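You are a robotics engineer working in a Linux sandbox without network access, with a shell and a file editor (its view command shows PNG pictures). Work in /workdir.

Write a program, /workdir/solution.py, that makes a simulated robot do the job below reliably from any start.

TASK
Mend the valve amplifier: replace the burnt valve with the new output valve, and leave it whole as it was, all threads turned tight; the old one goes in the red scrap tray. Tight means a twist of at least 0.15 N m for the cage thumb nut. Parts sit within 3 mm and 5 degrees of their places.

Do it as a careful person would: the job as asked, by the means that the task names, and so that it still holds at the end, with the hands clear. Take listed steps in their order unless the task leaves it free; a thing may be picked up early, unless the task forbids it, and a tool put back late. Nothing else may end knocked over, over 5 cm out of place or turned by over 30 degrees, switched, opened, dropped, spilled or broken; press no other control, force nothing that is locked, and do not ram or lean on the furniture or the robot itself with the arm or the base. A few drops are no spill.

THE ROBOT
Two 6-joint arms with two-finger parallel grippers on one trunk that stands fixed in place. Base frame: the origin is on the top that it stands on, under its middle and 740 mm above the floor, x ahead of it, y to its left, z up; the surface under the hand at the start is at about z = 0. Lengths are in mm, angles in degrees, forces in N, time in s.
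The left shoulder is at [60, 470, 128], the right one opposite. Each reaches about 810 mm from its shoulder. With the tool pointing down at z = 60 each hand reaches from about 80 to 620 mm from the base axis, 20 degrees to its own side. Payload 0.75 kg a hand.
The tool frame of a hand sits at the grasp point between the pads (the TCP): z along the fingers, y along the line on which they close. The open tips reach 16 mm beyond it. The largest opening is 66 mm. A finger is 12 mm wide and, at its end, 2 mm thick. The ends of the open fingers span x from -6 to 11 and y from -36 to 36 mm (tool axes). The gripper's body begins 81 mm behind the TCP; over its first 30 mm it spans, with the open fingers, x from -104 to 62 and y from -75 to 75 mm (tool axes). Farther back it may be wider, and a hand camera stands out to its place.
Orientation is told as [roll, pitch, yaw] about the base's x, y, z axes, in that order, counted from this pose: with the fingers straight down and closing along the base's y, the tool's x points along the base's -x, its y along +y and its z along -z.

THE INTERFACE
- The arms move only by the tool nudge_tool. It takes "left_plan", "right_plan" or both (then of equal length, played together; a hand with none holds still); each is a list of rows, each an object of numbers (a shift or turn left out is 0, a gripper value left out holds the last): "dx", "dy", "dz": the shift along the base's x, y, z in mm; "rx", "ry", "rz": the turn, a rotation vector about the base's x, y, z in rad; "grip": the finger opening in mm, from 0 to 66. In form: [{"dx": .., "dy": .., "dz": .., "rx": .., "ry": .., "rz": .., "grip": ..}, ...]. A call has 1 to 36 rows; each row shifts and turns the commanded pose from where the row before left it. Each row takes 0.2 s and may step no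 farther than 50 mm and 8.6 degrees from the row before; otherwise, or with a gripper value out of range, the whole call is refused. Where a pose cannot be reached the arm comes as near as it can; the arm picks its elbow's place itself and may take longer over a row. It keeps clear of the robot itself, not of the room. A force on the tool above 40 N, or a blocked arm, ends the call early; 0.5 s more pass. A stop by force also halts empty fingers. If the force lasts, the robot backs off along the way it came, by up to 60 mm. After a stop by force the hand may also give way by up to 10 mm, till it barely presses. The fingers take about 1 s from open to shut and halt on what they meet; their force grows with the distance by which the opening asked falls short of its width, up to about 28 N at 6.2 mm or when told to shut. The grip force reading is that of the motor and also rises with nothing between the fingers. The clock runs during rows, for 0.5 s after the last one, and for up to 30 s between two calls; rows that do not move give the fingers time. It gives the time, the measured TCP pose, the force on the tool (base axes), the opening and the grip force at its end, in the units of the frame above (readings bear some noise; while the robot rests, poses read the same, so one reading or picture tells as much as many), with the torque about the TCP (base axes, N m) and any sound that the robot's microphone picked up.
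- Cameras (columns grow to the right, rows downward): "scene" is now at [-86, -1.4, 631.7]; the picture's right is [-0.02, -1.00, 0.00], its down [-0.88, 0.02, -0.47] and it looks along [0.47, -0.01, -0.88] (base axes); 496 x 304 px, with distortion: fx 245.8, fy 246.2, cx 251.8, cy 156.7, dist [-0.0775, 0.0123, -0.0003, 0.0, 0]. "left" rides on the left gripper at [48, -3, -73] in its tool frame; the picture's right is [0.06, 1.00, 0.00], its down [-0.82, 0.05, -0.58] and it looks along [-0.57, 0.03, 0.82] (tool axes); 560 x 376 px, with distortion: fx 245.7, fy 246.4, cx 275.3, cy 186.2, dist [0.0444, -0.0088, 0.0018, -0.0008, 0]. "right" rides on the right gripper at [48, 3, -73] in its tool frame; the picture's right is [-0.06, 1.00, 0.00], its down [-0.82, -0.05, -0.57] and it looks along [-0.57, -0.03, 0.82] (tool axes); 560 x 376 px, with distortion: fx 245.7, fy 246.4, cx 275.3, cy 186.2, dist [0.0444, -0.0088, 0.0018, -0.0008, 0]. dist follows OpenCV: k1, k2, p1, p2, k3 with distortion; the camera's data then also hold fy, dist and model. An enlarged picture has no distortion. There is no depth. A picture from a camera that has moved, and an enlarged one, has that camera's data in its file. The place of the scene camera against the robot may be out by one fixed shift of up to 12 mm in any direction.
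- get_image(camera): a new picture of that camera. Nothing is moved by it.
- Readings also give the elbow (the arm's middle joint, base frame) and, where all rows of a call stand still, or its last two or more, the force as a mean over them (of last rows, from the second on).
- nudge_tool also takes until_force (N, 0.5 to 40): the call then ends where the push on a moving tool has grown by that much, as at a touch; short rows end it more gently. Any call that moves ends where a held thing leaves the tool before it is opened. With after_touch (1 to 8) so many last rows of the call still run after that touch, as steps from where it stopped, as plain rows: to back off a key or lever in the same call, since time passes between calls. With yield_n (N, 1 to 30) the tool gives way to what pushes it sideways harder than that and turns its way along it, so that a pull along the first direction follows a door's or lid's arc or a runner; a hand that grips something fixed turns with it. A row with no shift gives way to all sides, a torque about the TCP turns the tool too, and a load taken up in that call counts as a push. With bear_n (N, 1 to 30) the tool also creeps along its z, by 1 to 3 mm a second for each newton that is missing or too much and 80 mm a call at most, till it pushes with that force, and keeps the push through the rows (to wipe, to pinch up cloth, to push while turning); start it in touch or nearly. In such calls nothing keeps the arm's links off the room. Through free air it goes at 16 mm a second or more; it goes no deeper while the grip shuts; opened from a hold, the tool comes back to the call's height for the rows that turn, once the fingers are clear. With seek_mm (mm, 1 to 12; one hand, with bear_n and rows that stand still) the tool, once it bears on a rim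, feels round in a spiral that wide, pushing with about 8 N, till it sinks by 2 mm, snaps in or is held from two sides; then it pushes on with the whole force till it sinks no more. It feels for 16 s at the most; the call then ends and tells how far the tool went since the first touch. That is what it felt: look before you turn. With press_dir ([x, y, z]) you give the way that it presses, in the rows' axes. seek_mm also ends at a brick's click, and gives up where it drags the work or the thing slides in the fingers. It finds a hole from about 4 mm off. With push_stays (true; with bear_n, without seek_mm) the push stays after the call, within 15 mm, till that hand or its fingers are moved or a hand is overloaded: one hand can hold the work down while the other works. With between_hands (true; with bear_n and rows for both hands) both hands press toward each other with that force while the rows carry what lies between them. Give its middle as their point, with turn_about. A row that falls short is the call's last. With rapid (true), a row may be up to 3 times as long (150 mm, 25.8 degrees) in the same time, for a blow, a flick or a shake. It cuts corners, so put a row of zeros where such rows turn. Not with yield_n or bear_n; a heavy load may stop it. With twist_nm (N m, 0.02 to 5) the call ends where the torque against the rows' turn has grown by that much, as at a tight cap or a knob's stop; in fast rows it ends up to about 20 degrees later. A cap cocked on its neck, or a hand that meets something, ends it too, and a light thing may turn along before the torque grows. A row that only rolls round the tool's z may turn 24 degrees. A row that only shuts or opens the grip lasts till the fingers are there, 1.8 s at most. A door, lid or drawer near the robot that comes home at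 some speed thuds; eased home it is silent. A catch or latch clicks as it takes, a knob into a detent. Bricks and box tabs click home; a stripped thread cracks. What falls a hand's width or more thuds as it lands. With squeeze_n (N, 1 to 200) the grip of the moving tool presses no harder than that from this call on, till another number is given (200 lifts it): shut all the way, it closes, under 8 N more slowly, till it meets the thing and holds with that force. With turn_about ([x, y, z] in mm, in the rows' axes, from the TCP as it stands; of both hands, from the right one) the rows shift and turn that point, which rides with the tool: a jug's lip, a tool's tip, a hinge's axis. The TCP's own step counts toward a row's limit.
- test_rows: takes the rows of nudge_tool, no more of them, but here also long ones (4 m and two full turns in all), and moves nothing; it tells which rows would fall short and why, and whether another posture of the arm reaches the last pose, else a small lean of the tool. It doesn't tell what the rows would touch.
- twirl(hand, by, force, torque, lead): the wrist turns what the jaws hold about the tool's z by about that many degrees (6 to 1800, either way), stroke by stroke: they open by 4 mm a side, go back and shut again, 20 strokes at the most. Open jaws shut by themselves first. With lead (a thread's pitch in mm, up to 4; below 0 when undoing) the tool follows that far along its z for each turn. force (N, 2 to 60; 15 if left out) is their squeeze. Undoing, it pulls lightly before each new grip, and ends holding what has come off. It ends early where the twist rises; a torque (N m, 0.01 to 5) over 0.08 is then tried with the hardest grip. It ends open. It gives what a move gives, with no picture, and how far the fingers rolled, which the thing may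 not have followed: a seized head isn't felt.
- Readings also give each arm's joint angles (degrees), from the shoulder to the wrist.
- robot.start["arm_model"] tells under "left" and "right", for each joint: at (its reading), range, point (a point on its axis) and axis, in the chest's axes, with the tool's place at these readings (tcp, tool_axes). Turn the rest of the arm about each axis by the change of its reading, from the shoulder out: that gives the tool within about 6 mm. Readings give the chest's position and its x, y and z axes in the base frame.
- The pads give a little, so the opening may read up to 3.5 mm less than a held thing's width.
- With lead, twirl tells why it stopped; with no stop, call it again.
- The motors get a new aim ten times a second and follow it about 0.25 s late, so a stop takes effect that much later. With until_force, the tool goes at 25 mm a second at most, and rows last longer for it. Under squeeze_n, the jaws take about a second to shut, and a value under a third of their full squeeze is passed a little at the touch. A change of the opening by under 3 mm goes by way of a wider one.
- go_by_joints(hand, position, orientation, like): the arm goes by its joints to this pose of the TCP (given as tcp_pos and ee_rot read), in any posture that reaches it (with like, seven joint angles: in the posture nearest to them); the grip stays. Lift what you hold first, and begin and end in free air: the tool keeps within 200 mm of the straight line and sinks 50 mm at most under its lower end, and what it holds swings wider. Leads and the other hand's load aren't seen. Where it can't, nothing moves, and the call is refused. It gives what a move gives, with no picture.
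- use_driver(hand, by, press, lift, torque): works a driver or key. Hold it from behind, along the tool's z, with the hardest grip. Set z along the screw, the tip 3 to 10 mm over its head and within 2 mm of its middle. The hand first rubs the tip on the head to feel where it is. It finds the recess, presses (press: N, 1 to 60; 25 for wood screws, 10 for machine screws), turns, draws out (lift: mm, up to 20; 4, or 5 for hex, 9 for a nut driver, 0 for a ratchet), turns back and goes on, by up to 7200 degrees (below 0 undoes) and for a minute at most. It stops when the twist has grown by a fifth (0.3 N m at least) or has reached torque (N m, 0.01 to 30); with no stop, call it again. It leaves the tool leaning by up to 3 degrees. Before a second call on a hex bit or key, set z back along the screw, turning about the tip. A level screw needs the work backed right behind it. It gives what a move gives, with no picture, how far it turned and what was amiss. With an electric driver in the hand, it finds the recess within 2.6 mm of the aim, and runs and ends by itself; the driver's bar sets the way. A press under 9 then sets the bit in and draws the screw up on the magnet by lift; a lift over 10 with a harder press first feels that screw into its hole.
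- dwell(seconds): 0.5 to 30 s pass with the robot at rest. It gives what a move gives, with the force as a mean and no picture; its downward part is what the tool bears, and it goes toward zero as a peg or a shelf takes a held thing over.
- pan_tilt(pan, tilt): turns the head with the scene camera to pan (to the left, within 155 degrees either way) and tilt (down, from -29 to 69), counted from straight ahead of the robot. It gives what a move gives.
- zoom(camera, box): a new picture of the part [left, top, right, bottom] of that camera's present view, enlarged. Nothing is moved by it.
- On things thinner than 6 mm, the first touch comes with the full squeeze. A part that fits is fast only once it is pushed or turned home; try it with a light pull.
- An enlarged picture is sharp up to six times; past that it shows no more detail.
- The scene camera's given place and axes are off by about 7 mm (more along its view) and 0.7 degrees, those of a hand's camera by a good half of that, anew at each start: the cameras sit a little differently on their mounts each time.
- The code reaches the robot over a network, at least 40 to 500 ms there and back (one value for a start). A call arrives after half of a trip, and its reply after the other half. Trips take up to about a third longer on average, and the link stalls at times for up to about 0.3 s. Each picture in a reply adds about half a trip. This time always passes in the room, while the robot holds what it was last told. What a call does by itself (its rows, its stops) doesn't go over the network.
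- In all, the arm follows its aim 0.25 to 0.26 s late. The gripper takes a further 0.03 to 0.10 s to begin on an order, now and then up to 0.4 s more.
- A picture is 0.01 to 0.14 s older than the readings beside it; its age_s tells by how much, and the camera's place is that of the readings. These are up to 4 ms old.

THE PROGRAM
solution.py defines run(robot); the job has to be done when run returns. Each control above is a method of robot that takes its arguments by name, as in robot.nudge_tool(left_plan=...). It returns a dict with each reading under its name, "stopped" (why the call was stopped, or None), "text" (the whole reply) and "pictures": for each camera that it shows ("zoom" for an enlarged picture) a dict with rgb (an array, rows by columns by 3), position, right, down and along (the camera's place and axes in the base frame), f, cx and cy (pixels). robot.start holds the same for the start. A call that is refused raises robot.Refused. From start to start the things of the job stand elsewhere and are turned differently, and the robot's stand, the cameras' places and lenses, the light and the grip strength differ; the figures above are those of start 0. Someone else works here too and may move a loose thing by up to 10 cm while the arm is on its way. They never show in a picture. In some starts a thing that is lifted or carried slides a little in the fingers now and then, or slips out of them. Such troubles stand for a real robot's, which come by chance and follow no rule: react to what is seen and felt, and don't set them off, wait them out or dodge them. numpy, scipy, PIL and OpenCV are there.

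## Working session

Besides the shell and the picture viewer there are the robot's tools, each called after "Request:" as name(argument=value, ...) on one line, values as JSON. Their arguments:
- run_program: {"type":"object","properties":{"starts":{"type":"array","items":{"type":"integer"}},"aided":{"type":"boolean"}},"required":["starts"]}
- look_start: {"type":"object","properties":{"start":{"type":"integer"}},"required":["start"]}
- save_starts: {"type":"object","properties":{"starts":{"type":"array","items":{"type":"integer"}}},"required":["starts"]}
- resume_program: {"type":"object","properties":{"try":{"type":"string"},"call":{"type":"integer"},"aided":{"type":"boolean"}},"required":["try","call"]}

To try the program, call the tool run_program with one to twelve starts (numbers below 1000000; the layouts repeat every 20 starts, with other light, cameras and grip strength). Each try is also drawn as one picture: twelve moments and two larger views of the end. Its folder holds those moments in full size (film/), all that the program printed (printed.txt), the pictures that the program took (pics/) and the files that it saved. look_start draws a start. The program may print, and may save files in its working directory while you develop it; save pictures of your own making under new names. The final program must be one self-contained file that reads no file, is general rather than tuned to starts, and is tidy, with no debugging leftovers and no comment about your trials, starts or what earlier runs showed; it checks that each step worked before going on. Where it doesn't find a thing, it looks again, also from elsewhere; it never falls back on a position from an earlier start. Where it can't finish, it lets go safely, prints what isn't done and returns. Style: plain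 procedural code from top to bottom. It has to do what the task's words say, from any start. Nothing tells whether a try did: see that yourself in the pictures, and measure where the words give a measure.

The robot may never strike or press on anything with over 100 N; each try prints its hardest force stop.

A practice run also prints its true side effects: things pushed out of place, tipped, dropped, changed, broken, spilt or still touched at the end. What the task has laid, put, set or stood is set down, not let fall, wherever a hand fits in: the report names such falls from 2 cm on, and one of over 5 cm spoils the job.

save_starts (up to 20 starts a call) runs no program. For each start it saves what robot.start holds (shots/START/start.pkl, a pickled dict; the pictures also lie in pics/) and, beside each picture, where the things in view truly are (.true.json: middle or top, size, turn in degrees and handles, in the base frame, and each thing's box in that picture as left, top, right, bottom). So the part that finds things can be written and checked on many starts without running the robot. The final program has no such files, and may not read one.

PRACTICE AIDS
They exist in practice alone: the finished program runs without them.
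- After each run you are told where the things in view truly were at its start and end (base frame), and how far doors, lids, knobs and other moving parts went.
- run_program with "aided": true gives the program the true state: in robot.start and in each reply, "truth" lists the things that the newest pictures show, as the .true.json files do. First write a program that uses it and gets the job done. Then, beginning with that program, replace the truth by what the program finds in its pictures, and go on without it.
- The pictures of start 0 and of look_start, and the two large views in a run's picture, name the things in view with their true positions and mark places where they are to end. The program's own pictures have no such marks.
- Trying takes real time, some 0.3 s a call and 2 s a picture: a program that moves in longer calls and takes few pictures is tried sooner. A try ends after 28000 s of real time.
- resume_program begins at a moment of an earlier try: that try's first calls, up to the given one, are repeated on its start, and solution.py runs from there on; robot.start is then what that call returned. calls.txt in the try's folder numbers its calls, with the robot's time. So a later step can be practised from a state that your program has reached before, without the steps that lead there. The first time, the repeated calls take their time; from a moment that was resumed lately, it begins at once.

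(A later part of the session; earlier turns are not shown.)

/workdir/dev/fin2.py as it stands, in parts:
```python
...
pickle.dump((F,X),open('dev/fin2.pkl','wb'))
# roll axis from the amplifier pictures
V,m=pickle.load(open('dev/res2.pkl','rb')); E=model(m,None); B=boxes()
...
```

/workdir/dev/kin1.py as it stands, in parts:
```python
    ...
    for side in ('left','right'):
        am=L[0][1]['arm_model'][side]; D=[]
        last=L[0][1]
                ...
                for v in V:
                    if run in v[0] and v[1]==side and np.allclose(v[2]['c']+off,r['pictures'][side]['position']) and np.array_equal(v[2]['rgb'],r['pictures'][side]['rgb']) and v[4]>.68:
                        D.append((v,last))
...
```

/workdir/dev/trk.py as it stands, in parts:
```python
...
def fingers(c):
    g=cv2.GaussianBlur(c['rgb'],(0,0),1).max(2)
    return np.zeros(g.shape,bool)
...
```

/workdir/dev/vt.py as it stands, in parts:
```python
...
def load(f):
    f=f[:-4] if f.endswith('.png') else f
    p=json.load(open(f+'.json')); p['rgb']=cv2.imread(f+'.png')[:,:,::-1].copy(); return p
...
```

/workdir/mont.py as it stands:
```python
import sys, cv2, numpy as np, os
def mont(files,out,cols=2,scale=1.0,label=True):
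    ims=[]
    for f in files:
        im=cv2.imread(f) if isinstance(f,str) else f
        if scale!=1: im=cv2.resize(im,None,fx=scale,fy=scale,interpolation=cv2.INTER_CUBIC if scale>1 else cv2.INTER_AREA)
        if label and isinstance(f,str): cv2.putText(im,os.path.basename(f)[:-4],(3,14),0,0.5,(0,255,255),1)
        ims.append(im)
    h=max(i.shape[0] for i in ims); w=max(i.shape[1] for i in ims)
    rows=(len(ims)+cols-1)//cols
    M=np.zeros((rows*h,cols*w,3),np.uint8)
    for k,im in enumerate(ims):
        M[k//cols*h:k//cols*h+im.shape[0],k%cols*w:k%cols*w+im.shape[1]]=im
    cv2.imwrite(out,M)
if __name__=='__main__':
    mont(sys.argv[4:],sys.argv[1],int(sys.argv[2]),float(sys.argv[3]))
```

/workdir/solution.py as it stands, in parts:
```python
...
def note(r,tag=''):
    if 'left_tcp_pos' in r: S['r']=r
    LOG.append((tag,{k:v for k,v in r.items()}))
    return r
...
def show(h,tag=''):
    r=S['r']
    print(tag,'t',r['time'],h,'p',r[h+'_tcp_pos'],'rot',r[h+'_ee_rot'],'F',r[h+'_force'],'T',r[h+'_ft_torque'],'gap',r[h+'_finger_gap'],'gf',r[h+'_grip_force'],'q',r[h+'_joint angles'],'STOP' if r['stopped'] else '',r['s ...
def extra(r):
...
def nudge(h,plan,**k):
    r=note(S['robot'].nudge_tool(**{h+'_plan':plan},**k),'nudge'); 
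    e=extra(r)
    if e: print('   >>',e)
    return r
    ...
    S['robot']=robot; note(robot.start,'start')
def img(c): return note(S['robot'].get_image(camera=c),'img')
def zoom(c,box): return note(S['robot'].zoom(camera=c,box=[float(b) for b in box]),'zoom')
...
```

```bash
cd /workdir; cat > dev/core.py <<'EOF'
import cv2
import numpy as np
from scipy.spatial.transform import Rotation as Rot

S = {}                                   # everything that is learnt during one run
SIDE = {'left': 1, 'right': -1}
DEG = np.pi / 180
UP = np.array([0., 0., 1.])
FINGERS_DOWN = np.diag([-1., 1., -1.])


class GiveUp(Exception):
    """A step could not be done."""


# ---------------------------------------------------------------- frames

def frame(p=(0, 0, 0), R=np.eye(3)):
    T = np.eye(4)
    T[:3, :3], T[:3, 3] = R, p
    return T


def turn(v):
    return Rot.from_rotvec(np.array(v, float)).as_matrix()


def inv(T):
    return frame(-T[:3, :3].T @ T[:3, 3], T[:3, :3].T)


def put(T, P):
    return np.asarray(P, float) @ T[:3, :3].T + T[:3, 3]


def shifted(T, x, pivot=None):
    """T shifted by x[:3] and turned by the rotation vector x[3:] about the pivot."""
    pivot = T[:3, 3] if pivot is None else pivot
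    R = turn(x[3:])
    return frame(pivot + R @ (T[:3, 3] - pivot) + x[:3], R @ T[:3, :3])


def between(A, B):
    """The shift and the turn that take A to B."""
    return np.r_[B[:3, 3] - A[:3, 3], Rot.from_matrix(B[:3, :3] @ A[:3, :3].T).as_rotvec()]


def raised(T, dz):
    return frame(T[:3, 3] + dz * UP, T[:3, :3])


def upright(p, yaw):
    """Tool pose with the fingers straight down."""
    return frame(p, turn(UP * yaw * DEG) @ FINGERS_DOWN)


def wrap(angle):
    return (angle + 180) % 360 - 180


def yaw_of(T):
    """Turn of a thing, or of a tool that points down, about the vertical."""
    return np.degrees(np.arctan2(-T[0, 1], T[1, 1]))


def spread(mm, degrees):
    return np.diag(np.r_[np.ones(3) * mm, np.ones(3) * np.multiply(degrees, DEG)] ** 2)


# ---------------------------------------------------------------- pictures

def make_view(picture):
    R = Rot.from_matrix(np.array([picture['right'], picture['down'], picture['along']], float).T).as_matrix()
    rgb = np.ascontiguousarray(picture['rgb'])
    return dict(T=frame(picture['position'], R), f=np.array([picture['f'], picture.get('fy', picture['f'])]),
                c=np.array([picture['cx'], picture['cy']]), dist=np.array(picture.get('dist', np.zeros(5)), float),
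                rgb=rgb, im=16 * np.sqrt(cv2.GaussianBlur(rgb.astype(np.float32), (0, 0), 0.6) + 4),
                hidden=np.zeros(rgb.shape[:2], bool))


def project(view, P):
    q = (np.asarray(P, float) - view['T'][:3, 3]) @ view['T'][:3, :3]
    depth = np.maximum(q[..., 2], 0.45 * np.hypot(q[..., 0], q[..., 1]) + 1e-6)
    x, y = q[..., 0] / depth, q[..., 1] / depth
    k1, k2, p1, p2, k3 = view['dist']
    r = x * x + y * y
    g = 1 + r * (k1 + r * (k2 + r * k3))
    return np.stack([x * g + 2 * p1 * x * y + p2 * (r + 2 * x * x),
                     y * g + p1 * (r + 2 * y * y) + 2 * p2 * x * y], -1) * view['f'] + view['c']


def rays(view, uv):
    K = np.array([[view['f'][0], 0, view['c'][0]], [0, view['f'][1], view['c'][1]], [0, 0, 1]])
    n = cv2.undistortPoints(np.asarray(uv, float).reshape(-1, 1, 2), K, view['dist']).reshape(-1, 2)
    return np.c_[n, np.ones(len(n))] @ view['T'][:3, :3].T


def at_height(view, uv, z):
    eye, d = view['T'][:3, 3], rays(view, uv)
    return eye + d * ((z - eye[2]) / d[:, 2])[:, None]


def sample(image, uv):
    uv = np.asarray(uv, np.float32)
    flat = uv.reshape(-1, uv.shape[-2], 2)
    out = cv2.remap(image, flat[..., 0], flat[..., 1], cv2.INTER_LINEAR, borderMode=cv2.BORDER_REPLICATE)
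    return out.reshape(uv.shape[:-1] + image.shape[2:])


def in_sight(view, uv, margin=3):
    h, w = view['hidden'].shape
    u, v = uv[..., 0], uv[..., 1]
    inside = (u > margin) & (u < w - 1 - margin) & (v > margin) & (v < h - 1 - margin)
    return inside & ~view['hidden'][np.clip(v, 0, h - 1).astype(int), np.clip(u, 0, w - 1).astype(int)]


def hide(view, P, margin=4):
    """Leaves out of the view what lies behind the hull of the points P."""
    mask = np.zeros(view['hidden'].shape, np.uint8)
    cv2.fillConvexPoly(mask, cv2.convexHull(np.round(project(view, P)).astype(np.int32)), 1)
    view['hidden'] = view['hidden'] | (cv2.dilate(mask, np.ones((2 * margin + 1,) * 2)) > 0)


# ---------------------------------------------------------------- shapes: rows of edge points and their directions

def line(a, b, n):
    a, b = np.array(a, float), np.array(b, float)
    t = (np.arange(n) + 0.5) / n
    return np.c_[a + t[:, None] * (b - a), np.tile((b - a) / np.linalg.norm(b - a), (n, 1))]


def ring(centre, r, n, start=0., sweep=360.):
    a = (start + sweep * (np.arange(n) + 0.5) / n) * DEG
    return np.c_[centre[0] + r * np.cos(a), centre[1] + r * np.sin(a), np.full(n, float(centre[2])),
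                 -np.sin(a), np.cos(a), np.zeros(n)]


def oblong(x0, x1, y0, y1, z, nx, ny, cut=2):
    return ([line((x, y0 + cut, z), (x, y1 - cut, z), ny) for x in (x0, x1)]
            + [line((x0 + cut, y, z), (x1 - cut, y, z), nx) for y in (y0, y1)])


def corners(box):
    return np.array([[x, y, z] for x in box[0:2] for y in box[2:4] for z in box[4:6]], float)


def unblocked(E, eye, boxes):
    """The edge points that no box (x0, x1, y0, y1, z0, z1) hides from the eye."""
    boxes = np.array(boxes, float)[:, None]
    d = eye - E[:, :3]
    d = np.where(np.abs(d) < 1e-6, 1e-6, d)
    a, b = (boxes[..., 0::2] + 1.2 - E[:, :3]) / d, (boxes[..., 1::2] - 1.2 - E[:, :3]) / d
    near, far = np.minimum(a, b).max(-1), np.maximum(a, b).min(-1)
    return E[~((near < far) & (far > 0) & (near < 1)).any(0)]


STUD_Y = 122.
DECK = 56.
CAGE_BOX = (-27, 27, -80, 80, DECK, 152)
TRANSFORMERS = ((84.45, 114.5, 46.3, 130., DECK, 123.), (84.35, 114.3, -51., 14.8, DECK, 111.))
AMP_BOXES = ((-36, 132, -150, 150, 3, 55), (70, 129, 56, 119, DECK, 114), (72, 125, -43, 6, DECK, 104),
             (88, 112, -97, -73, DECK, 110), (92, 108, -135, -119, DECK, 101)) + TRANSFORMERS


def cage_edges():
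    E = oblong(-27.1, 27.1, -80.1, 80.1, 152, 12, 36, 5) + oblong(-27.1, 27.1, -80.1, 80.1, 137.1, 8, 24, 5)
    for s in (1, -1):
        E += [line((x, s * 84, 56.6), (x, s * 131, 56.6), 12) for x in (-13.25, 13.25)]
        E.append(line((-9, s * 136.3, 56.6), (9, s * 136.3, 56.6), 6))
    return E


def amp_shape(eye):
    """The amplifier, with the parts that are on it now; the origin is on the table under the middle socket."""
    E = oblong(-35.8, 132.5, -150, 150, 55.2, 40, 70) + oblong(-35.8, 132.5, -150, 150, 3.4, 20, 35)
    E += [ring((x, y, DECK), 3.45, 12) for x in (-27.45, 124.15) for y in (-141.25, 141.25)]
    for x0, x1, y0, y1, _, top in TRANSFORMERS:
        E += oblong(x0, x1, y0, y1, top, 7, 18)
        E += [line((x, y, 60), (x, y, top - 2), 10) for x in (x0, x1) for y in (y0, y1)]
    E += [ring((100.3, -84.3, 111.8), 14.6, 24), ring((100.6, -127.3, 102.4), 10.3, 16)]
    boxes = list(AMP_BOXES)
    if S['cage_on']:
        E += cage_edges()
        boxes.append(CAGE_BOX)
    else:
        boxes += [(-15, 15, y - 15, y + 15, DECK, 143) for y in S['valves_in']]
    for s in S['nuts_on']:
        E.append(ring((0, s * STUD_Y, 76.3), 11.9, 32))
        boxes.append((-11, 11, s * STUD_Y - 11, s * STUD_Y + 11, 66, 76))
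    return unblocked(np.vstack(E), eye, boxes)


def finger_shape(gap):
    E = []
    for s in (1, -1):
        E += [line((7.7, s * (gap / 2 + .1), 16), (0.1, s * gap / 2, 15.45), 10),
              line((-0.88, s * (gap / 2 - .05), 15.4), (-22.93, s * (gap / 2 + 6.08), -45), 40)[1:],
              line((8.63, s * (gap / 2 + 1.93), 16), (15.96, s * (gap / 2 + 17.22), -20), 30)[1:]]
    return np.vstack(E)


FINGER_HULL = np.array([[9, 0, 16], [-1, 0, 16], [9, 2, 16], [-28, 7.6, -60], [16, 17.2, -20], [22, 45, -45],
                        [0, 45, -62], [0, 7.6, -62]])


# ---------------------------------------------------------------- fitting shapes to pictures

def picture_edges(view, T, E):
    uv = project(view, put(T, E[:, :3]))
    t = project(view, put(T, E[:, :3] + 0.5 * E[:, 3:])) - uv
    return uv, t / (np.linalg.norm(t, axis=1)[:, None] + 1e-9)


def nearest_edges(view, T, shape, reach):
    """For each edge point of the shape: the edge next to it in the picture, its normal, and a weight."""
    E = shape(put(inv(T), view['T'][:3, 3]))
    uv, t = picture_edges(view, T, E)
    ok = in_sight(view, uv)
    E, uv, t = E[ok], uv[ok], t[ok]
    n = np.c_[-t[:, 1], t[:, 0]]
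    if not len(E):
        return E[:, :3], uv, n, np.zeros(0)
    s = np.arange(-reach - 1.5, reach + 1.51, 0.5)
    profile = sum(sample(view['im'], (uv + k * t)[:, None] + s[None, :, None] * n[:, None]) for k in (-1, 0, 1)) / 3
    g, s = np.linalg.norm(profile[:, 4:] - profile[:, :-4], axis=2) / 2, s[2:-2]
    peak = (g[:, 1:-1] >= g[:, :-2]) & (g[:, 1:-1] > g[:, 2:])
    merit = peak * np.sqrt(g[:, 1:-1]) * np.exp(-0.5 * (s[1:-1] / (0.7 * reach)) ** 2)
    i, k = merit.argmax(1) + 1, np.arange(len(E))
    before, best, after = g[k, i - 1], g[k, i], g[k, i + 1]
    offset = np.clip(s[i] + 0.25 * (before - after) / np.minimum(before - 2 * best + after, -1e-6), -reach, reach)
    return E[:, :3], uv + offset[:, None] * n, n, np.clip((best - 2) / 8, 0, 1) * (merit.max(1) > 0)


def fit(views, shape, T0, cov, pivot=None, reaches=(8, 5, 3, 2, 2), x=np.zeros(6)):
    """Pose of a shape from its edges in the views, with T0 and cov as what was known before.
    Gives the pose, its step x from T0, the share of edges that match, and the information of the pictures."""
    L = np.linalg.cholesky(cov + spread(1e-4, 1e-4))
    z = np.linalg.solve(L, x)
    for reach in reaches:
        found = [(view,) + nearest_edges(view, shifted(T0, L @ z, pivot), shape, reach) for view in views]
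        weight = np.concatenate([f[4] for f in found])
        if len(weight) < 12:
            return dict(T=T0, x=np.zeros(6), score=0., count=0, info=np.zeros((6, 6)))

        def misses(step):
            T = shifted(T0, step, pivot)
            return np.concatenate([((project(v, put(T, P)) - uv) * n).sum(1) for v, P, uv, n, _ in found])

        for _ in range(3):
            r = misses(L @ z)
            J = np.stack([(misses(L @ z + e * h) - r) / h for e, h in zip(np.eye(6), [.01] * 3 + [1e-4] * 3)], 1)
            W = weight / (1 + (r / (0.25 * reach)) ** 2) ** 2 / 2
            info = J.T @ (J * W[:, None])
            z = z - np.linalg.solve(L.T @ info @ L + np.eye(6), L.T @ J.T @ (W * r) + z)
    match = weight * np.exp(-misses(L @ z) ** 2)
    return dict(T=shifted(T0, L @ z, pivot), x=L @ z, score=match.mean(), count=len(weight), info=info)


def edge_maps(view, blur):
    """For twelve directions: how much of an edge of that direction lies near each pixel."""
    im = cv2.GaussianBlur(view['im'], (0, 0), 0.8)
    gx, gy = cv2.Sobel(im, -1, 1, 0) / 8, cv2.Sobel(im, -1, 0, 1) / 8
    maps = []
    for a in np.arange(12) * np.pi / 12:
        along = np.linalg.norm(gx * np.cos(a) + gy * np.sin(a), axis=2)
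        across = np.linalg.norm(gy * np.cos(a) - gx * np.sin(a), axis=2)
        m = np.clip((across - 2 * along - 1) / 5, 0, 1).astype(np.float32)
        m[view['hidden']] = 0.1
        m = cv2.GaussianBlur(cv2.dilate(m, np.ones((3, 3))), (0, 0), blur)
        maps.append(m - 0.5 * cv2.GaussianBlur(m, (0, 0), 12))
    return np.pad(np.array(maps), ((0, 0), (1, 1), (1, 1)))


def best_steps(view, shape, T0, steps, pivot, apart, n, blur=1.5):
    """The n steps from T0, a way apart from each other, at which the shape lies best on the picture's edges."""
    maps = edge_maps(view, blur)
    E = shape(put(inv(T0), view['T'][:3, 3]))
    E = E[::max(1, len(E) // 200)]
    P, D = put(T0, E[:, :3]) - pivot, E[:, 3:] @ T0[:3, :3].T
    merit = []
    for part in np.array_split(steps, len(steps) // 1500 + 1):
        R = Rot.from_rotvec(part[:, 3:]).as_matrix().transpose(0, 2, 1)
        Q = P @ R + pivot + part[:, None, :3]
        uv = project(view, Q)
        t = project(view, Q + 0.5 * D @ R) - uv
        way = np.round(np.arctan2(t[..., 1], t[..., 0]) * 12 / np.pi).astype(int) % 12
        merit.append(maps[way, np.clip(uv[..., 1] + 1.5, 0, maps.shape[1] - 1).astype(int),
                          np.clip(uv[..., 0] + 1.5, 0, maps.shape[2] - 1).astype(int)].sum(1))
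    merit, best = np.concatenate(merit), []
    for _ in range(n):
        best.append(steps[merit.argmax()])
        merit[np.linalg.norm((steps - best[-1]) / apart, axis=1) < 1] = -np.inf
    return best


def lattice(*axes):
    return np.stack(np.meshgrid(*[np.atleast_1d(a) for a in axes], indexing='ij'), -1).reshape(-1, len(axes)) * 1.


def span(half, step):
    return np.arange(-half, half + step / 2, step)


# ---------------------------------------------------------------- the robot, and where its hands truly are

def call(name, **arguments):
    reply = getattr(S['robot'], name)(**arguments)
    if 'left_tcp_pos' in reply:
        S['now'] = reply
        for hand in SIDE:
            S[hand]['read'] = frame(reply[hand + '_tcp_pos'], Rot.from_euler(
                'xyz', reply[hand + '_ee_rot'], degrees=True).as_matrix() @ FINGERS_DOWN)
    return reply


def gap(hand):
    return S['now'][hand + '_finger_gap']


def nominal_mount(hand):
    s = SIDE[hand]
    axes = [[0.0599 * s, 0.9982, 0], [-0.8168, 0.049 * s, -0.575], [-0.574, 0.0344 * s, 0.8182]]
    return frame((47.7, -2.9 * s, -73.9), Rot.from_matrix(np.array(axes).T).as_matrix())


def joint_axes(hand, angles):
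    """Axes and points of the six joints and the pose of the tool, in the base frame, at these joint angles."""
    model, T, axes, points = S['arm_model'][hand], frame(S['chest']), [], []
    for j in (0, 1, 3, 4, 5, 6):
        axis = np.array(model['axis'][j]) / np.linalg.norm(model['axis'][j])
        axes.append(T[:3, :3] @ axis)
        points.append(put(T, model['point'][j]))
        T = shifted(T, np.r_[0, 0, 0, axes[-1] * (angles[j] - model['at'][j]) * DEG], points[-1])
    return np.array(axes), np.array(points), T @ frame(model['tcp'], np.array(model['tool_axes']).T)


# The errors of an arm: joint offsets, the shift and turn of its foot and of its tool, and what is left locally.
ERROR_SIZES = np.r_[np.array([1.5, 1.5, 1.5, 3.5, 3, 3]) * DEG, [10] * 3, [1 * DEG] * 3, [1] * 3, [.3 * DEG] * 3,
                    [1] * 3, [.25 * DEG] * 3]


def error_effects(hand):
    """How each error of the arm shifts and turns its tool, at the present readings."""
    axes, points, _ = joint_axes(hand, S['now'][hand + '_joint angles'])
    tcp, R, Z = S[hand]['read'][:3, 3], S[hand]['read'][:3, :3], np.zeros((3, 3))
    return np.hstack([np.vstack([np.cross(axes, tcp - points).T, axes.T]),
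                      np.block([[np.eye(3), np.cross(np.eye(3), tcp - points[0]).T], [Z, np.eye(3)]]),
                      np.block([[R, Z], [Z, R]]), np.eye(6)])


def tool(hand):
    """The best guess at the true pose of the tool, in the amplifier's frame."""
    return inv(S['amp']) @ shifted(S[hand]['read'], error_effects(hand) @ S[hand]['errors'])


def look(hand, box=None):
    """A picture of a hand's camera, placed in the tool's frame."""
    reply = call('zoom', camera=hand, box=[float(b) for b in box]) if box else call('get_image', camera=hand)
    view = make_view(reply['pictures']['zoom' if box else hand])
    S[hand]['read'] = view['T'] @ inv(nominal_mount(hand))
    view['T'] = S[hand]['mount']
    for s in (1, -1):
        hide(view, (FINGER_HULL + [0, gap(hand) / 2, 0]) * [1, s, 1])
    return view


def placed(view, T):
    return dict(view, T=T @ view['T'])


def calibrate_camera(hand):
    """Finds the camera's place on the hand from the outline of the open fingers."""
    view = look(hand)
    view['hidden'][:] = False
    E, mount = finger_shape(gap(hand)), nominal_mount(hand)
    fits = [fit([dict(view, T=mount)], lambda eye: E, np.eye(4), spread(4, .3), mount[:3, 3], (10, 6, 3, 2, 2), x)
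            for x in lattice(span(5, 5), span(5, 5), (-3, 3), 0, 0, 0)]
    best = max(fits, key=lambda f: f['score'])
    S[hand]['mount'] = inv(best['T']) @ mount
    dbg('mount', hand, best['score'], best['x'][:3], best['x'][3:] / DEG)
    return best['score'] > 0.6


def take_bearing(hand, views, wide=False):
    """Learns the arm's errors from the amplifier's edges in pictures of its camera. Tells whether they matched."""
    H = S[hand]
    way = between(H['last_bearing'], H['read'])
    keep = np.exp(-0.002 - np.linalg.norm(way[:3]) / 150 - np.linalg.norm(way[3:]) / 2)
    fade = np.r_[np.ones(18), np.full(6, keep)]
    H['errors'], H['last_bearing'] = H['errors'] * fade, H['read']
    H['cov'] = H['cov'] * np.outer(fade, fade) + np.diag((1 - fade ** 2) * ERROR_SIZES ** 2)
    J = np.kron(np.eye(2), S['amp'][:3, :3].T) @ error_effects(hand)
    T, cov = tool(hand), J @ H['cov'] @ J.T
    views, tcp, eye = [placed(v, T) for v in views], T[:3, 3], put(T, H['mount'][:3, 3])
    if wide:
        turns = span(8, 1) * DEG
        starts = []
        for offset in ((0, 0, 0), (9, 9, 0), (9, -9, 0), (-9, 9, 0), (-9, -9, 0)):
            steps = best_steps(views[0], amp_shape, frame(offset), lattice(0, 0, 0, turns, turns, turns), eye, .045, 2)
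            starts += [between(frame(tcp), shifted(frame(tcp + offset), x, eye)) for x in steps]
        best = max((fit(views, amp_shape, np.eye(4), cov, tcp, x=x) for x in starts), key=lambda f: f['score'])
    else:
        best = max((fit(views, amp_shape, np.eye(4), cov, tcp, reaches) for reaches in ((3, 2, 2), (8, 5, 3, 2, 2))),
                   key=lambda f: f['score'])
    good = best['score'] > 0.5 and best['count'] > 40
    if good:
        gain = H['cov'] @ J.T @ np.linalg.inv(cov)
        step = between(T, inv(best['T']) @ T)
        H['errors'] = H['errors'] + gain @ step
        H['cov'] = H['cov'] - gain @ (cov - np.linalg.inv(np.linalg.inv(cov) + best['info'])) @ gain.T
    dbg_fit('bearing ' + hand, views, amp_shape, best)
    return good


# ---------------------------------------------------------------- moving

def rows(step, mm=30., degrees=7., grip=None):
    """Rows that make this shift and turn (amplifier's frame) in even steps."""
    step = np.r_[step, np.zeros(6 - len(step))]
    n = int(max(1, np.ceil(np.linalg.norm(step[:3]) / mm), np.ceil(np.linalg.norm(step[3:]) / DEG / degrees)))
    values = (step.reshape(2, 3) @ S['amp'][:3, :3].T).ravel() / n
    row = dict(zip(('dx', 'dy', 'dz', 'rx', 'ry', 'rz'), values.tolist()))
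    if grip is not None:
        row['grip'] = float(grip)
    return [dict(row) for _ in range(n)]


def rest(n=1, grip=None):
    return rows([0, 0, 0], grip=grip) * n


def play(hand, plan, **options):
    for k in range(0, len(plan), 36):
        reply = call('nudge_tool', **{hand + '_plan': plan[k:k + 36]}, **options)
        if reply['stopped']:
            break
    return reply


def move(hand, T, mm=30., grip=None, **options):
    return play(hand, rows(between(tool(hand), T), mm, grip=grip), **options)


def begin(robot):
    S.clear()
    S.update(robot=robot, arm_model=robot.start['arm_model'], chest=robot.start['chest position'], amp=np.eye(4),
             cage_on=True, nuts_on={1, -1}, valves_in={-54, 0, 54})
    for hand in SIDE:
        S[hand] = dict(errors=np.zeros(24), cov=np.diag(ERROR_SIZES ** 2), mount=nominal_mount(hand),
                       last_bearing=np.eye(4))
    call('dwell', seconds=0.5)
EOF
cat > dev/dbg.py <<'EOF'

# ---- development helpers
import pickle, os
np.set_printoptions(precision=2,suppress=True,linewidth=220)
LOG=[]; OUT=[]; NCALL=[0]
def dbg(*a):
    OUT.append(f'[{NCALL[0]}] '+' '.join(f'{x:.2f}' if isinstance(x,(float,np.floating)) else str(x) for x in a))
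    open('dbg.txt','a').write(OUT[-1]+'\n')
def overlay(view,T,shape,s=1):
    o=cv2.resize(np.ascontiguousarray(view['rgb'][:,:,::-1]),None,fx=s,fy=s,interpolation=cv2.INTER_CUBIC)
    hid=cv2.resize(view['hidden'].astype(np.uint8),None,fx=s,fy=s,interpolation=cv2.INTER_NEAREST)
    o[cv2.morphologyEx(hid,cv2.MORPH_GRADIENT,np.ones((2,2)))>0]=(255,0,255)
    if shape:
        E=shape(put(inv(T),view['T'][:3,3])); uv=project(view,put(T,E[:,:3]))
        for u in uv[in_sight(view,uv)]:
            x,y=((u+.5)*s).astype(int); o[max(y-1,0):y+1,max(x-1,0):x+1]=(0,255,0)
    return o
def dbg_fit(tag,views,shape,f):
    dbg(tag,'score',f['score'],'n',f['count'],'x',f['x'][:3],f['x'][3:]/DEG)
    for i,v in enumerate(views): cv2.imwrite(f"f{NCALL[0]:04d}_{tag.replace(' ','_')}{i}.jpg",overlay(v,f['T'],shape))
def extra(r):
    return ' / '.join(l for l in r['text'].split('\n') if not l.startswith(('left_','right_','chest','head pan','time:','taken')) and 'joints allow' not in l and 'f, cx and cy' not in l)
_call=call
def call(name,**a):
    r=_call(name,**a); NCALL[0]+=1
    LOG.append((name,a,r))
    e=extra(r)
    if e or r['stopped']: dbg('   >>',name,e,'| STOPPED',r['stopped'])
    return r
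def pose_str(T):
    R=T[:3,:3]@FINGERS_DOWN if T[2,2]<0 else T[:3,:3]
    y=yaw_of(T); tilt=Rot.from_matrix(R@turn(-UP*y*DEG)).as_rotvec()/DEG
    return f'{T[:3,3]} tilt {tilt[:2]} yaw {y:.1f}'
def show(h,tag=''):
    r=S['now']; dbg(tag,h,'t',r['time'],pose_str(tool(h)),'F',r[h+'_force'],'T',r[h+'_ft_torque'],'gap',gap(h),'gf',r[h+'_grip_force'],'q6',r[h+'_joint angles'][6])
def truth(name):
    for n,a,r in LOG[::-1]+[(0,0,S['robot'].start)]:
        t=[x for x in r.get('truth',[]) if x['name']==name and 'centre' in x]
        if t: return t
def dump():
    pickle.dump({k:v for k,v in S.items() if k!='robot'},open('state.pkl','wb'))
    pickle.dump(LOG,open('log.pkl','wb'))
def scene_zoom(p,half=42):
    v=make_view(call('get_image',camera='scene')['pictures']['scene']); u=project(v,put(S['amp'],p))
    return call('zoom',camera='scene',box=[float(b) for b in (u[0]-half,u[1]-half*.613,u[0]+half,u[1]+half*.613)])
EOF
cat > dev/e4.py <<'EOF'
def again(h,err):
    a=np.array([0,0,12,0,0,0.]); R=tool(h)[:3,:3]; sh=put(inv(S['amp']),[60,470*SIDE[h],0]); d=tool(h)[:3,3]-sh; d[2]=0; d/=np.linalg.norm(d)
    b=np.r_[np.cross(UP,d)*7,d*2*DEG+UP*2*DEG]
    play(h,rows(a+err+b)+rest(1)+rows(-b)+rest(1)+rows(-a,6)+rest(2))
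def body():
    c=np.array(truth('burnt valve')[0]['centre'])*[1,1,0]; S['amp']=frame(c+[4,-5,0])
    call('pan_tilt',pan=0,tilt=62)
    move('right',upright([0,-330,280],0))
    h='left'; s=1
    move(h,upright([0,230*s,260],-60*s)); calibrate_camera(h)
    move(h,upright([20,130*s,260],-90*s)); take_bearing(h,[look(h)],True); show(h)
    move(h,upright([0,110*s,240],-20*s)); take_bearing(h,[look(h)]); show(h)
    move(h,upright([0,122*s,200],-90*s),grip=40); play(h,rest(2)); take_bearing(h,[look(h)]); show(h)
    G=upright([0,122*s,110],-90*s)
    move(h,raised(G,40)); play(h,rest(2)); take_bearing(h,[look(h)]); show(h)
    move(h,G); play(h,rest(2)); take_bearing(h,[look(h)]); show(h)
    for i in range(4):
        again(h,between(tool(h),G)); show(h,'again'); take_bearing(h,[look(h)]); show(h)
    for i in range(4):
        again(h,np.zeros(6)); show(h,'same')
    play(h,rows([0,0,-30],6)+rest(2)); show(h,'down');  take_bearing(h,[look(h)]); show(h)
    scene_zoom([0,122*s,90])
def run(robot):
    begin(robot)
    try: body()
    finally: dump()
EOF
cat dev/core.py dev/dbg.py dev/e4.py > solution.py
```

```text
(no output)
```

Request:
run_program(starts=[0], aided=true)

```text
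start 0: the program ran to its end; ended at 54 s after 34 calls; force stops 0; side effects: none; picture: runs/007_start0/film.png
truly, at the start (base frame, mm): valve cage middle [252.0, 50.0, 104.0], turned -90.0 degrees; output valve middle [252.0, 104.0, 100.0], turned -90.0 degrees; output valve middle [135.0, -181.0, 43.0], turned 143.0 degrees; rectifier valve middle [252.0, -4.0, 100.0], turned -90.0 degrees; cage thumb nut middle [252.0, 172.0, 68.0], turned -90.0 degrees; cage thumb nut middle [252.0, -72.0, 68.0], turned -90.0 degrees; burnt valve middle [252.0, 50.0, 100.0], turned -90.0 degrees; red scrap tray top [345.0, -225.0, 4.0], turned -90.0 degrees; amplifier chassis middle [293.0, 50.0, 62.0], turned -90.0 degrees; scrap tray middle [345.0, -225.0, 17.0], turned -90.0 degrees; valve holder middle [235.0, -270.0, 10.0], turned 0.0 degrees; leaflet middle [595.0, 81.0, 133.0], turned -95.0 degrees
truly, at the end (base frame, mm): valve cage middle [252.0, 50.0, 104.0], turned -90.0 degrees; output valve middle [252.0, 104.0, 100.0], turned -90.0 degrees; output valve middle [135.0, -181.0, 43.0], turned 143.0 degrees; rectifier valve middle [252.0, -4.0, 100.0], turned -90.0 degrees; cage thumb nut middle [252.0, 172.0, 68.0], turned -90.0 degrees; cage thumb nut middle [252.0, -72.0, 68.0], turned -90.0 degrees; burnt valve middle [252.0, 50.0, 100.0], turned -90.0 degrees; red scrap tray top [345.0, -225.0, 4.0], turned -90.0 degrees; amplifier chassis middle [293.0, 50.0, 62.0], turned -90.0 degrees; valve holder middle [235.0, -270.0, 10.0], turned 0.0 degrees; scrap tray middle [345.0, -225.0, 17.0], turned -90.0 degrees; leaflet middle [595.0, 81.0, 133.0], turned -95.0 degrees
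```

```bash
cd /workdir; R=runs/007_start0; cat $R/dbg.txt; python3 mont.py pics/m.png 3 1 $(ls $R/f*.jpg | sed -n '1p;3p;4p;5p;10p') $(ls $R/pics/*zoom.png | tail -1)
```

```text
[5] mount left 0.96 [-2.26  0.69  1.72] [0.01 0.07 0.15]
[7] bearing left score 0.81 n 503 x [-0.19  5.81 -2.78] [ 2.25 -2.69 -3.57]
[7]  left t 9.90 [ 21.31 128.73 260.27] tilt [-2.61  3.01] yaw -86.1 F [-4.2, 6.4, -4.5] T [-0.01, -0.02, 0.08] gap 65.60 gf 0.00 q6 -36.30
[9] bearing left score 0.82 n 467 x [ 0.02  0.13 -0.09] [0.03 0.12 0.  ]
[9]  left t 15.00 [ -0.98 110.11 240.34] tilt [2.71 3.18] yaw -20.8 F [-2.6, 6.8, -3.9] T [-0.03, 0.02, -0.05] gap 65.60 gf 0.00 q6 34.40
[12] bearing left score 0.77 n 365 x [0.06 0.16 0.06] [ 0.01 -0.07 -0.08]
[12]  left t 19.90 [ -0.85 117.79 199.25] tilt [-3.74  1.57] yaw -88.9 F [3.1, -5.9, 1.9] T [0.13, 0.02, 0.09] gap 40.00 gf 0.00 q6 -35.90
[15] bearing left score 0.74 n 331 x [0.17 0.02 0.46] [-0.    0.04  0.05]
[15]  left t 23.10 [  1.64 125.11 155.08] tilt [-0.89 -0.58] yaw -89.8 F [1.4, -0.4, 2.0] T [0.08, 0.1, -0.04] gap 40.00 gf 0.00 q6 -35.50
[18] bearing left score 0.64 n 202 x [-0.17  0.2   0.47] [-0.05  0.05 -0.05]
[18]  left t 26.40 [  0.72 122.44 109.45] tilt [ 0.44 -0.14] yaw -89.7 F [1.6, 0.4, 2.6] T [0.03, 0.09, -0.03] gap 40.00 gf 0.20 q6 -34.80
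[19] again left t 29.60 [ -0.76 121.13 109.71] tilt [0.18 0.1 ] yaw -89.8 F [1.5, -1.7, 2.1] T [0.09, 0.04, 0.0] gap 40.00 gf 0.00 q6 -35.00
[20] bearing left score 0.63 n 201 x [ 0.08  0.05 -0.14] [-0.01  0.01 -0.01]
[20]  left t 29.60 [ -0.1  121.4  109.54] tilt [0.19 0.03] yaw -89.8 F [1.5, -1.7, 2.1] T [0.09, 0.04, 0.0] gap 40.00 gf 0.00 q6 -35.00
[21] again left t 32.80 [ -1.74 121.83 110.07] tilt [-0.22  0.  ] yaw -89.8 F [1.6, -1.5, 1.6] T [0.1, 0.0, 0.04] gap 40.00 gf 0.00 q6 -35.10
[22] bearing left score 0.62 n 202 x [-0.16  0.17 -0.1 ] [0.   0.01 0.01]
[22]  left t 32.80 [ -1.27 122.29 109.93] tilt [-0.15 -0.09] yaw -89.9 F [1.6, -1.5, 1.6] T [0.1, 0.0, 0.04] gap 40.00 gf 0.00 q6 -35.10
[23] again left t 36.10 [ -0.88 120.36 112.49] tilt [-0.25 -0.1 ] yaw -90.3 F [0.8, -0.6, 3.0] T [0.13, 0.03, 0.04] gap 40.00 gf 0.00 q6 -35.50
[24] bearing left score 0.65 n 205 x [ 0.   -0.04  0.13] [-0.01  0.02 -0.03]
[24]  left t 36.10 [ -0.32 120.75 112.19] tilt [-0.24 -0.13] yaw -90.3 F [0.8, -0.6, 3.0] T [0.13, 0.03, 0.04] gap 40.00 gf 0.00 q6 -35.50
[25] again left t 39.20 [ -1.49 121.39 109.56] tilt [-0.02  0.06] yaw -90.2 F [-0.1, -0.8, 2.4] T [0.05, 0.02, 0.07] gap 40.00 gf 0.00 q6 -35.60
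[26] bearing left score 0.68 n 202 x [ 0.09 -0.03  0.05] [-0.03 -0.   -0.03]
[26]  left t 39.20 [ -0.9  121.75 109.36] tilt [0.   0.01] yaw -90.3 F [-0.1, -0.8, 2.4] T [0.05, 0.02, 0.07] gap 40.00 gf 0.00 q6 -35.60
[27] same left t 42.50 [ -1.14 121.09 108.82] tilt [0.22 0.16] yaw -90.0 F [-0.3, 0.4, 1.9] T [0.05, -0.03, 0.05] gap 40.00 gf 0.00 q6 -35.40
[28] same left t 45.00 [ -0.87 121.4  108.89] tilt [0.32 0.15] yaw -90.1 F [-0.4, 0.7, 3.1] T [0.14, 0.03, -0.01] gap 40.00 gf 0.00 q6 -35.40
[29] same left t 47.50 [ -0.35 121.23 108.68] tilt [0.32 0.05] yaw -89.9 F [0.0, -1.4, 2.2] T [0.11, 0.02, -0.01] gap 40.00 gf 0.10 q6 -35.20
[30] same left t 50.00 [ -1.18 121.28 108.52] tilt [0.12 0.07] yaw -90.0 F [0.5, -0.6, 3.6] T [0.08, -0.03, 0.01] gap 40.00 gf 0.10 q6 -35.40
[31] down left t 52.40 [ -1.15 121.7   79.22] tilt [-0.01  0.06] yaw -89.9 F [1.2, -0.2, 2.6] T [0.07, 0.09, -0.02] gap 40.00 gf 0.10 q6 -35.30
[32] bearing left score 0.61 n 144 x [ 0.08 -0.09 -0.08] [-0.01 -0.01  0.02]
[32]  left t 52.40 [ -0.67 122.38  79.04] tilt [0.05 0.03] yaw -90.0 F [1.2, -0.2, 2.6] T [0.07, 0.09, -0.02] gap 40.00 gf 0.10 q6 -35.30
```

View /workdir/pics/m.png

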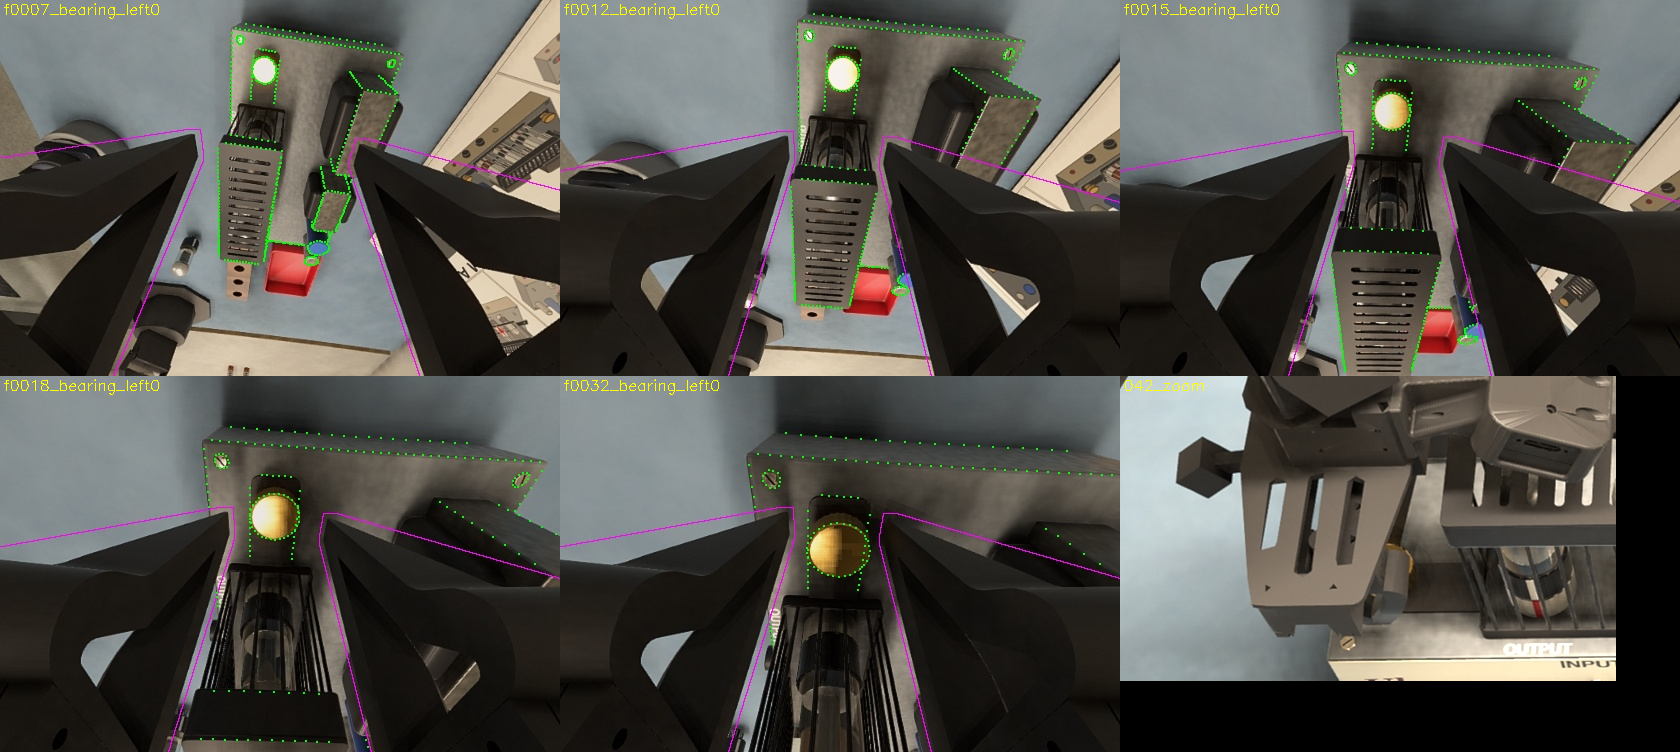

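```bash
cd /workdir; python3 - <<'EOF'
s=open('dev/core.py').read()
s=s.replace("""            S[hand]['read'] = frame(reply[hand + '_tcp_pos'], Rot.from_euler(
                'xyz', reply[hand + '_ee_rot'], degrees=True).as_matrix() @ FINGERS_DOWN)""","""            R = Rot.from_euler('xyz', reply[hand + '_ee_rot'], degrees=True).as_matrix() @ FINGERS_DOWN
            S[hand]['read'] = frame(reply[hand + '_tcp_pos'] + S[hand]['bias'], R)""")
s=s.replace("""    S[hand]['read'] = view['T'] @ inv(nominal_mount(hand))
""","""    S[hand]['read'] = view['T'] @ inv(nominal_mount(hand))
    S[hand]['bias'] += 0.4 * np.clip(S[hand]['read'][:3, 3] - S['now'][hand + '_tcp_pos'] - S[hand]['bias'], -1, 1)
""")
s=s.replace("last_bearing=np.eye(4))","bias=np.zeros(3), last_bearing=np.eye(4))")
open('dev/core.py','w').write(s)
s=open('dev/dbg.py').read()
s=s.replace("""    r=_call(name,**a); NCALL""","""    keep_state(); r=_call(name,**a); NCALL""")
s=s.replace("def dump():\n    pickle.dump({k:v for k,v in S.items() if k!='robot'},open('state.pkl','wb'))","""STATES={}
def keep_state():
    STATES[NCALL[0]]=pickle.dumps({k:(v if k!='now' else {a:b for a,b in v.items() if a not in('pictures','truth')}) for k,v in S.items() if k!='robot'})
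def restore(robot,n,blob):
    import base64
    S.clear(); S.update(pickle.loads(base64.b64decode(blob))); S['robot']=robot; NCALL[0]=n
    for h in SIDE: S[h].setdefault('bias',np.array([.6,.5,0]))
def dump():
    keep_state(); pickle.dump(STATES,open('states.pkl','wb'))""")
s+='''
RESUME=None
def devrun(robot,body):
    if RESUME: restore(robot,*RESUME)
    else: begin(robot)
    try: body()
    finally: dump()
'''
open('dev/dbg.py','w').write(s)
EOF
cat > mk.py <<'EOF'
#!/usr/bin/env python3
"""mk.py script [try call]: builds a development solution.py"""
import sys,pickle,base64,os
parts=[open(f).read() for f in ('dev/core.py','dev/steps.py','dev/dbg.py') if os.path.exists(f)]
parts.append(open(sys.argv[1]).read())
if len(sys.argv)>2:
    d='runs/'+sys.argv[2]; n=int(sys.argv[3])
    blob=pickle.load(open(d+'/states.pkl','rb'))[n] if os.path.exists(d+'/states.pkl') else open(d+'/state.pkl','rb').read()
    parts.append(f'RESUME=({n},{base64.b64encode(blob)!r})\n')
parts.append('def run(robot):\n    devrun(robot,body)\n')
open('solution.py','w').write('\n'.join(parts))
compile(open('solution.py').read(),'solution.py','exec')
EOF
chmod +x mk.py; tail -4 runs/007_start0/calls.txt
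cat > dev/e5.py <<'EOF'
def body():
    h='left'
    play(h,rows([0.7,0,0,0,0,-40*DEG],grip=33)+rest(2)); show(h); take_bearing(h,[look(h)])
    scene_zoom([0,122,90])
    for by in (-45,-90):
        r=call('twirl',hand=h,by=by,force=20,lead=-0.8); show(h,'twirl'); dbg(truth('cage thumb nut')); take_bearing(h,[look(h)]); show(h)
    r=call('twirl',hand=h,by=-720,force=20,lead=-0.8); show(h,'twirl'); dbg(truth('cage thumb nut')); take_bearing(h,[look(h)]); show(h)
    r=call('twirl',hand=h,by=-1080,force=20,lead=-0.8); show(h,'twirl'); dbg(truth('cage thumb nut')); take_bearing(h,[look(h)]); show(h)
    scene_zoom([0,122,90])
EOF
./mk.py dev/e5.py 007_start0 34
```

```text
31 52.4 s nudge_tool
32 52.8 s get_image
33 53.5 s get_image
34 54.1 s zoom
```

Request:
resume_program(try="007_start0", call=34, aided=true)

```text
start 0: the program ran to its end; ended at 141 s after 14 calls; force stops 0; side effects: none; picture: runs/008_start0/film.png
truly, at the start (base frame, mm): valve cage middle [252.0, 50.0, 104.0], turned -90.0 degrees; output valve middle [252.0, 104.0, 100.0], turned -90.0 degrees; output valve middle [135.0, -181.0, 43.0], turned 143.0 degrees; rectifier valve middle [252.0, -4.0, 100.0], turned -90.0 degrees; cage thumb nut middle [252.0, 172.0, 68.0], turned -90.0 degrees; cage thumb nut middle [252.0, -72.0, 68.0], turned -90.0 degrees; burnt valve middle [252.0, 50.0, 100.0], turned -90.0 degrees; red scrap tray top [345.0, -225.0, 4.0], turned -90.0 degrees; amplifier chassis middle [293.0, 50.0, 62.0], turned -90.0 degrees; scrap tray middle [345.0, -225.0, 17.0], turned -90.0 degrees; valve holder middle [235.0, -270.0, 10.0], turned 0.0 degrees; leaflet middle [595.0, 81.0, 133.0], turned -95.0 degrees
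truly, at the end (base frame, mm): valve cage middle [248.0, 45.0, 104.0], turned -88.0 degrees; output valve middle [245.0, 99.0, 100.0], turned -88.0 degrees; output valve middle [135.0, -181.0, 43.0], turned 143.0 degrees; rectifier valve middle [249.0, -9.0, 100.0], turned -88.0 degrees; cage thumb nut middle [242.0, 167.0, 68.0], turned -7.0 degrees; cage thumb nut middle [252.0, -77.0, 68.0], turned -88.0 degrees; burnt valve middle [247.0, 45.0, 100.0], turned -88.0 degrees; red scrap tray top [345.0, -225.0, 4.0], turned -90.0 degrees; amplifier chassis middle [288.0, 47.0, 62.0], turned -88.0 degrees; valve holder middle [235.0, -270.0, 10.0], turned 0.0 degrees; scrap tray middle [345.0, -225.0, 17.0], turned -90.0 degrees; leaflet middle [595.0, 81.0, 133.0], turned -95.0 degrees
```

```bash
cd /workdir; R=runs/008_start0; cat $R/dbg.txt | sed "s/'name': //g; s/'size': [^]]*],//g"; cat $R/calls.txt | tail -15; python3 mont.py pics/m.png 3 1 $(ls $R/f*.jpg) $(ls $R/pics/*zoom.png | tail -1)
```

```text
[35]  left t 56.80 [  4.29 126.62  74.56] tilt [-1.01 -0.31] yaw -128.7 F [4.2, -2.2, 0.9] T [-0.09, 0.16, 0.25] gap 32.90 gf 0.10 q6 -75.40
[36] bearing left score 0.63 n 91 x [-0.78 -0.01  0.07] [-0.03  0.01 -0.04]
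[39]    >> twirl fingers rolled: -45.0 / strokes: 2 | STOPPED None
[39] twirl left t 82.20 [ -0.49 123.87  74.68] tilt [-1.63  0.14] yaw -85.1 F [0.1, -1.3, -0.4] T [0.03, 0.09, 0.09] gap 65.70 gf 0.00 q6 -31.70
[39] [{'cage thumb nut', 'centre': [252.0, 172.0, 68.0],  'yaw': -46.0, 'tilt': 0, 'foot_top_z': [58.0, 77.0]}, {'cage thumb nut', 'centre': [252.0, -72.0, 68.0],  'yaw': -90.0, 'tilt': 0, 'foot_top_z': [58.0, 77.0]}]
[40] bearing left score 0.67 n 153 x [ 0.21 -0.13  0.09] [-0.12  0.01 -0.01]
[40]  left t 82.20 [ -1.06 123.68  74.76] tilt [-1.56  0.14] yaw -85.2 F [0.1, -1.3, -0.4] T [0.03, 0.09, 0.09] gap 65.70 gf 0.00 q6 -31.70
[41]    >> twirl stopped: the force on the tool changed by as much as was asked; the commanded pose is now the measured one / fingers rolled: -39.0 / strokes: 2 | STOPPED the force on the tool changed by as much as was asked; the commanded pose is now the measured one
[41] twirl left t 131.30 [-10.14 139.47  92.4 ] tilt [-1.75  0.07] yaw -4.5 F [0.7, -0.7, 0.3] T [-0.26, -0.04, 0.01] gap 66.00 gf 0.30 q6 48.60
[41] [{'cage thumb nut', 'centre': [242.0, 167.0, 68.0],  'yaw': -3.0, 'tilt': 0, 'foot_top_z': [58.0, 77.0]}, {'cage thumb nut', 'centre': [252.0, -77.0, 68.0],  'yaw': -88.0, 'tilt': 0, 'foot_top_z': [58.0, 77.0]}]
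[42] bearing left score 0.19 n 188 x [-0.27 -0.7  -0.08] [ 0.02 -0.01 -0.05]
[42]  left t 131.30 [-10.11 139.76  92.74] tilt [-1.82  0.1 ] yaw -4.6 F [0.7, -0.7, 0.3] T [-0.26, -0.04, 0.01] gap 66.00 gf 0.30 q6 48.60
[43]    >> twirl fingers rolled: 0.0 / strokes: 0 / stopped: the jaws are shut, and hold nothing | STOPPED the jaws are shut, and hold nothing
[43] twirl left t 136.00 [-11.85 141.23  93.61] tilt [-1.28  0.43] yaw -4.6 F [0.2, 0.5, 0.1] T [-0.09, 0.0, 0.04] gap 0.10 gf 0.10 q6 48.70
[43] [{'cage thumb nut', 'centre': [242.0, 167.0, 68.0],  'yaw': -7.0, 'tilt': 0, 'foot_top_z': [58.0, 77.0]}, {'cage thumb nut', 'centre': [252.0, -77.0, 68.0],  'yaw': -88.0, 'tilt': 0, 'foot_top_z': [58.0, 77.0]}]
[44] bearing left score 0.24 n 110 x [-0.25 -0.94 -0.08] [ 0.01  0.03 -0.07]
[44]  left t 136.00 [-11.69 141.28  93.44] tilt [-1.27  0.42] yaw -4.7 F [0.2, 0.5, 0.1] T [-0.09, 0.0, 0.04] gap 0.10 gf 0.10 q6 48.70
[45]    >> twirl fingers rolled: 0.0 / strokes: 0 / stopped: the jaws are shut, and hold nothing | STOPPED the jaws are shut, and hold nothing
[45] twirl left t 139.20 [-11.8  141.34  93.44] tilt [-1.27  0.53] yaw -4.6 F [-0.5, -0.3, 0.4] T [-0.12, -0.02, -0.02] gap 0.10 gf 0.00 q6 48.70
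[45] [{'cage thumb nut', 'centre': [242.0, 167.0, 68.0],  'yaw': -7.0, 'tilt': 0, 'foot_top_z': [58.0, 77.0]}, {'cage thumb nut', 'centre': [252.0, -77.0, 68.0],  'yaw': -88.0, 'tilt': 0, 'foot_top_z': [58.0, 77.0]}]
[46] bearing left score 0.16 n 113 x [ 0.    0.31 -0.08] [ 0.01  0.04 -0.01]
[46]  left t 139.20 [-11.71 141.31  93.43] tilt [-1.24  0.43] yaw -4.7 F [-0.5, -0.3, 0.4] T [-0.12, -0.02, -0.02] gap 0.10 gf 0.00 q6 48.70
34 54.1 s zoom
35 56.8 s nudge_tool
36 57.2 s get_image
37 57.9 s get_image
38 58.5 s zoom
39 82.2 s twirl
40 82.6 s get_image
41 131.3 s twirl
42 131.6 s get_image
43 136.0 s twirl
44 136.6 s get_image
45 139.2 s twirl
46 139.5 s get_image
47 140.2 s get_image
48 140.8 s zoom
```

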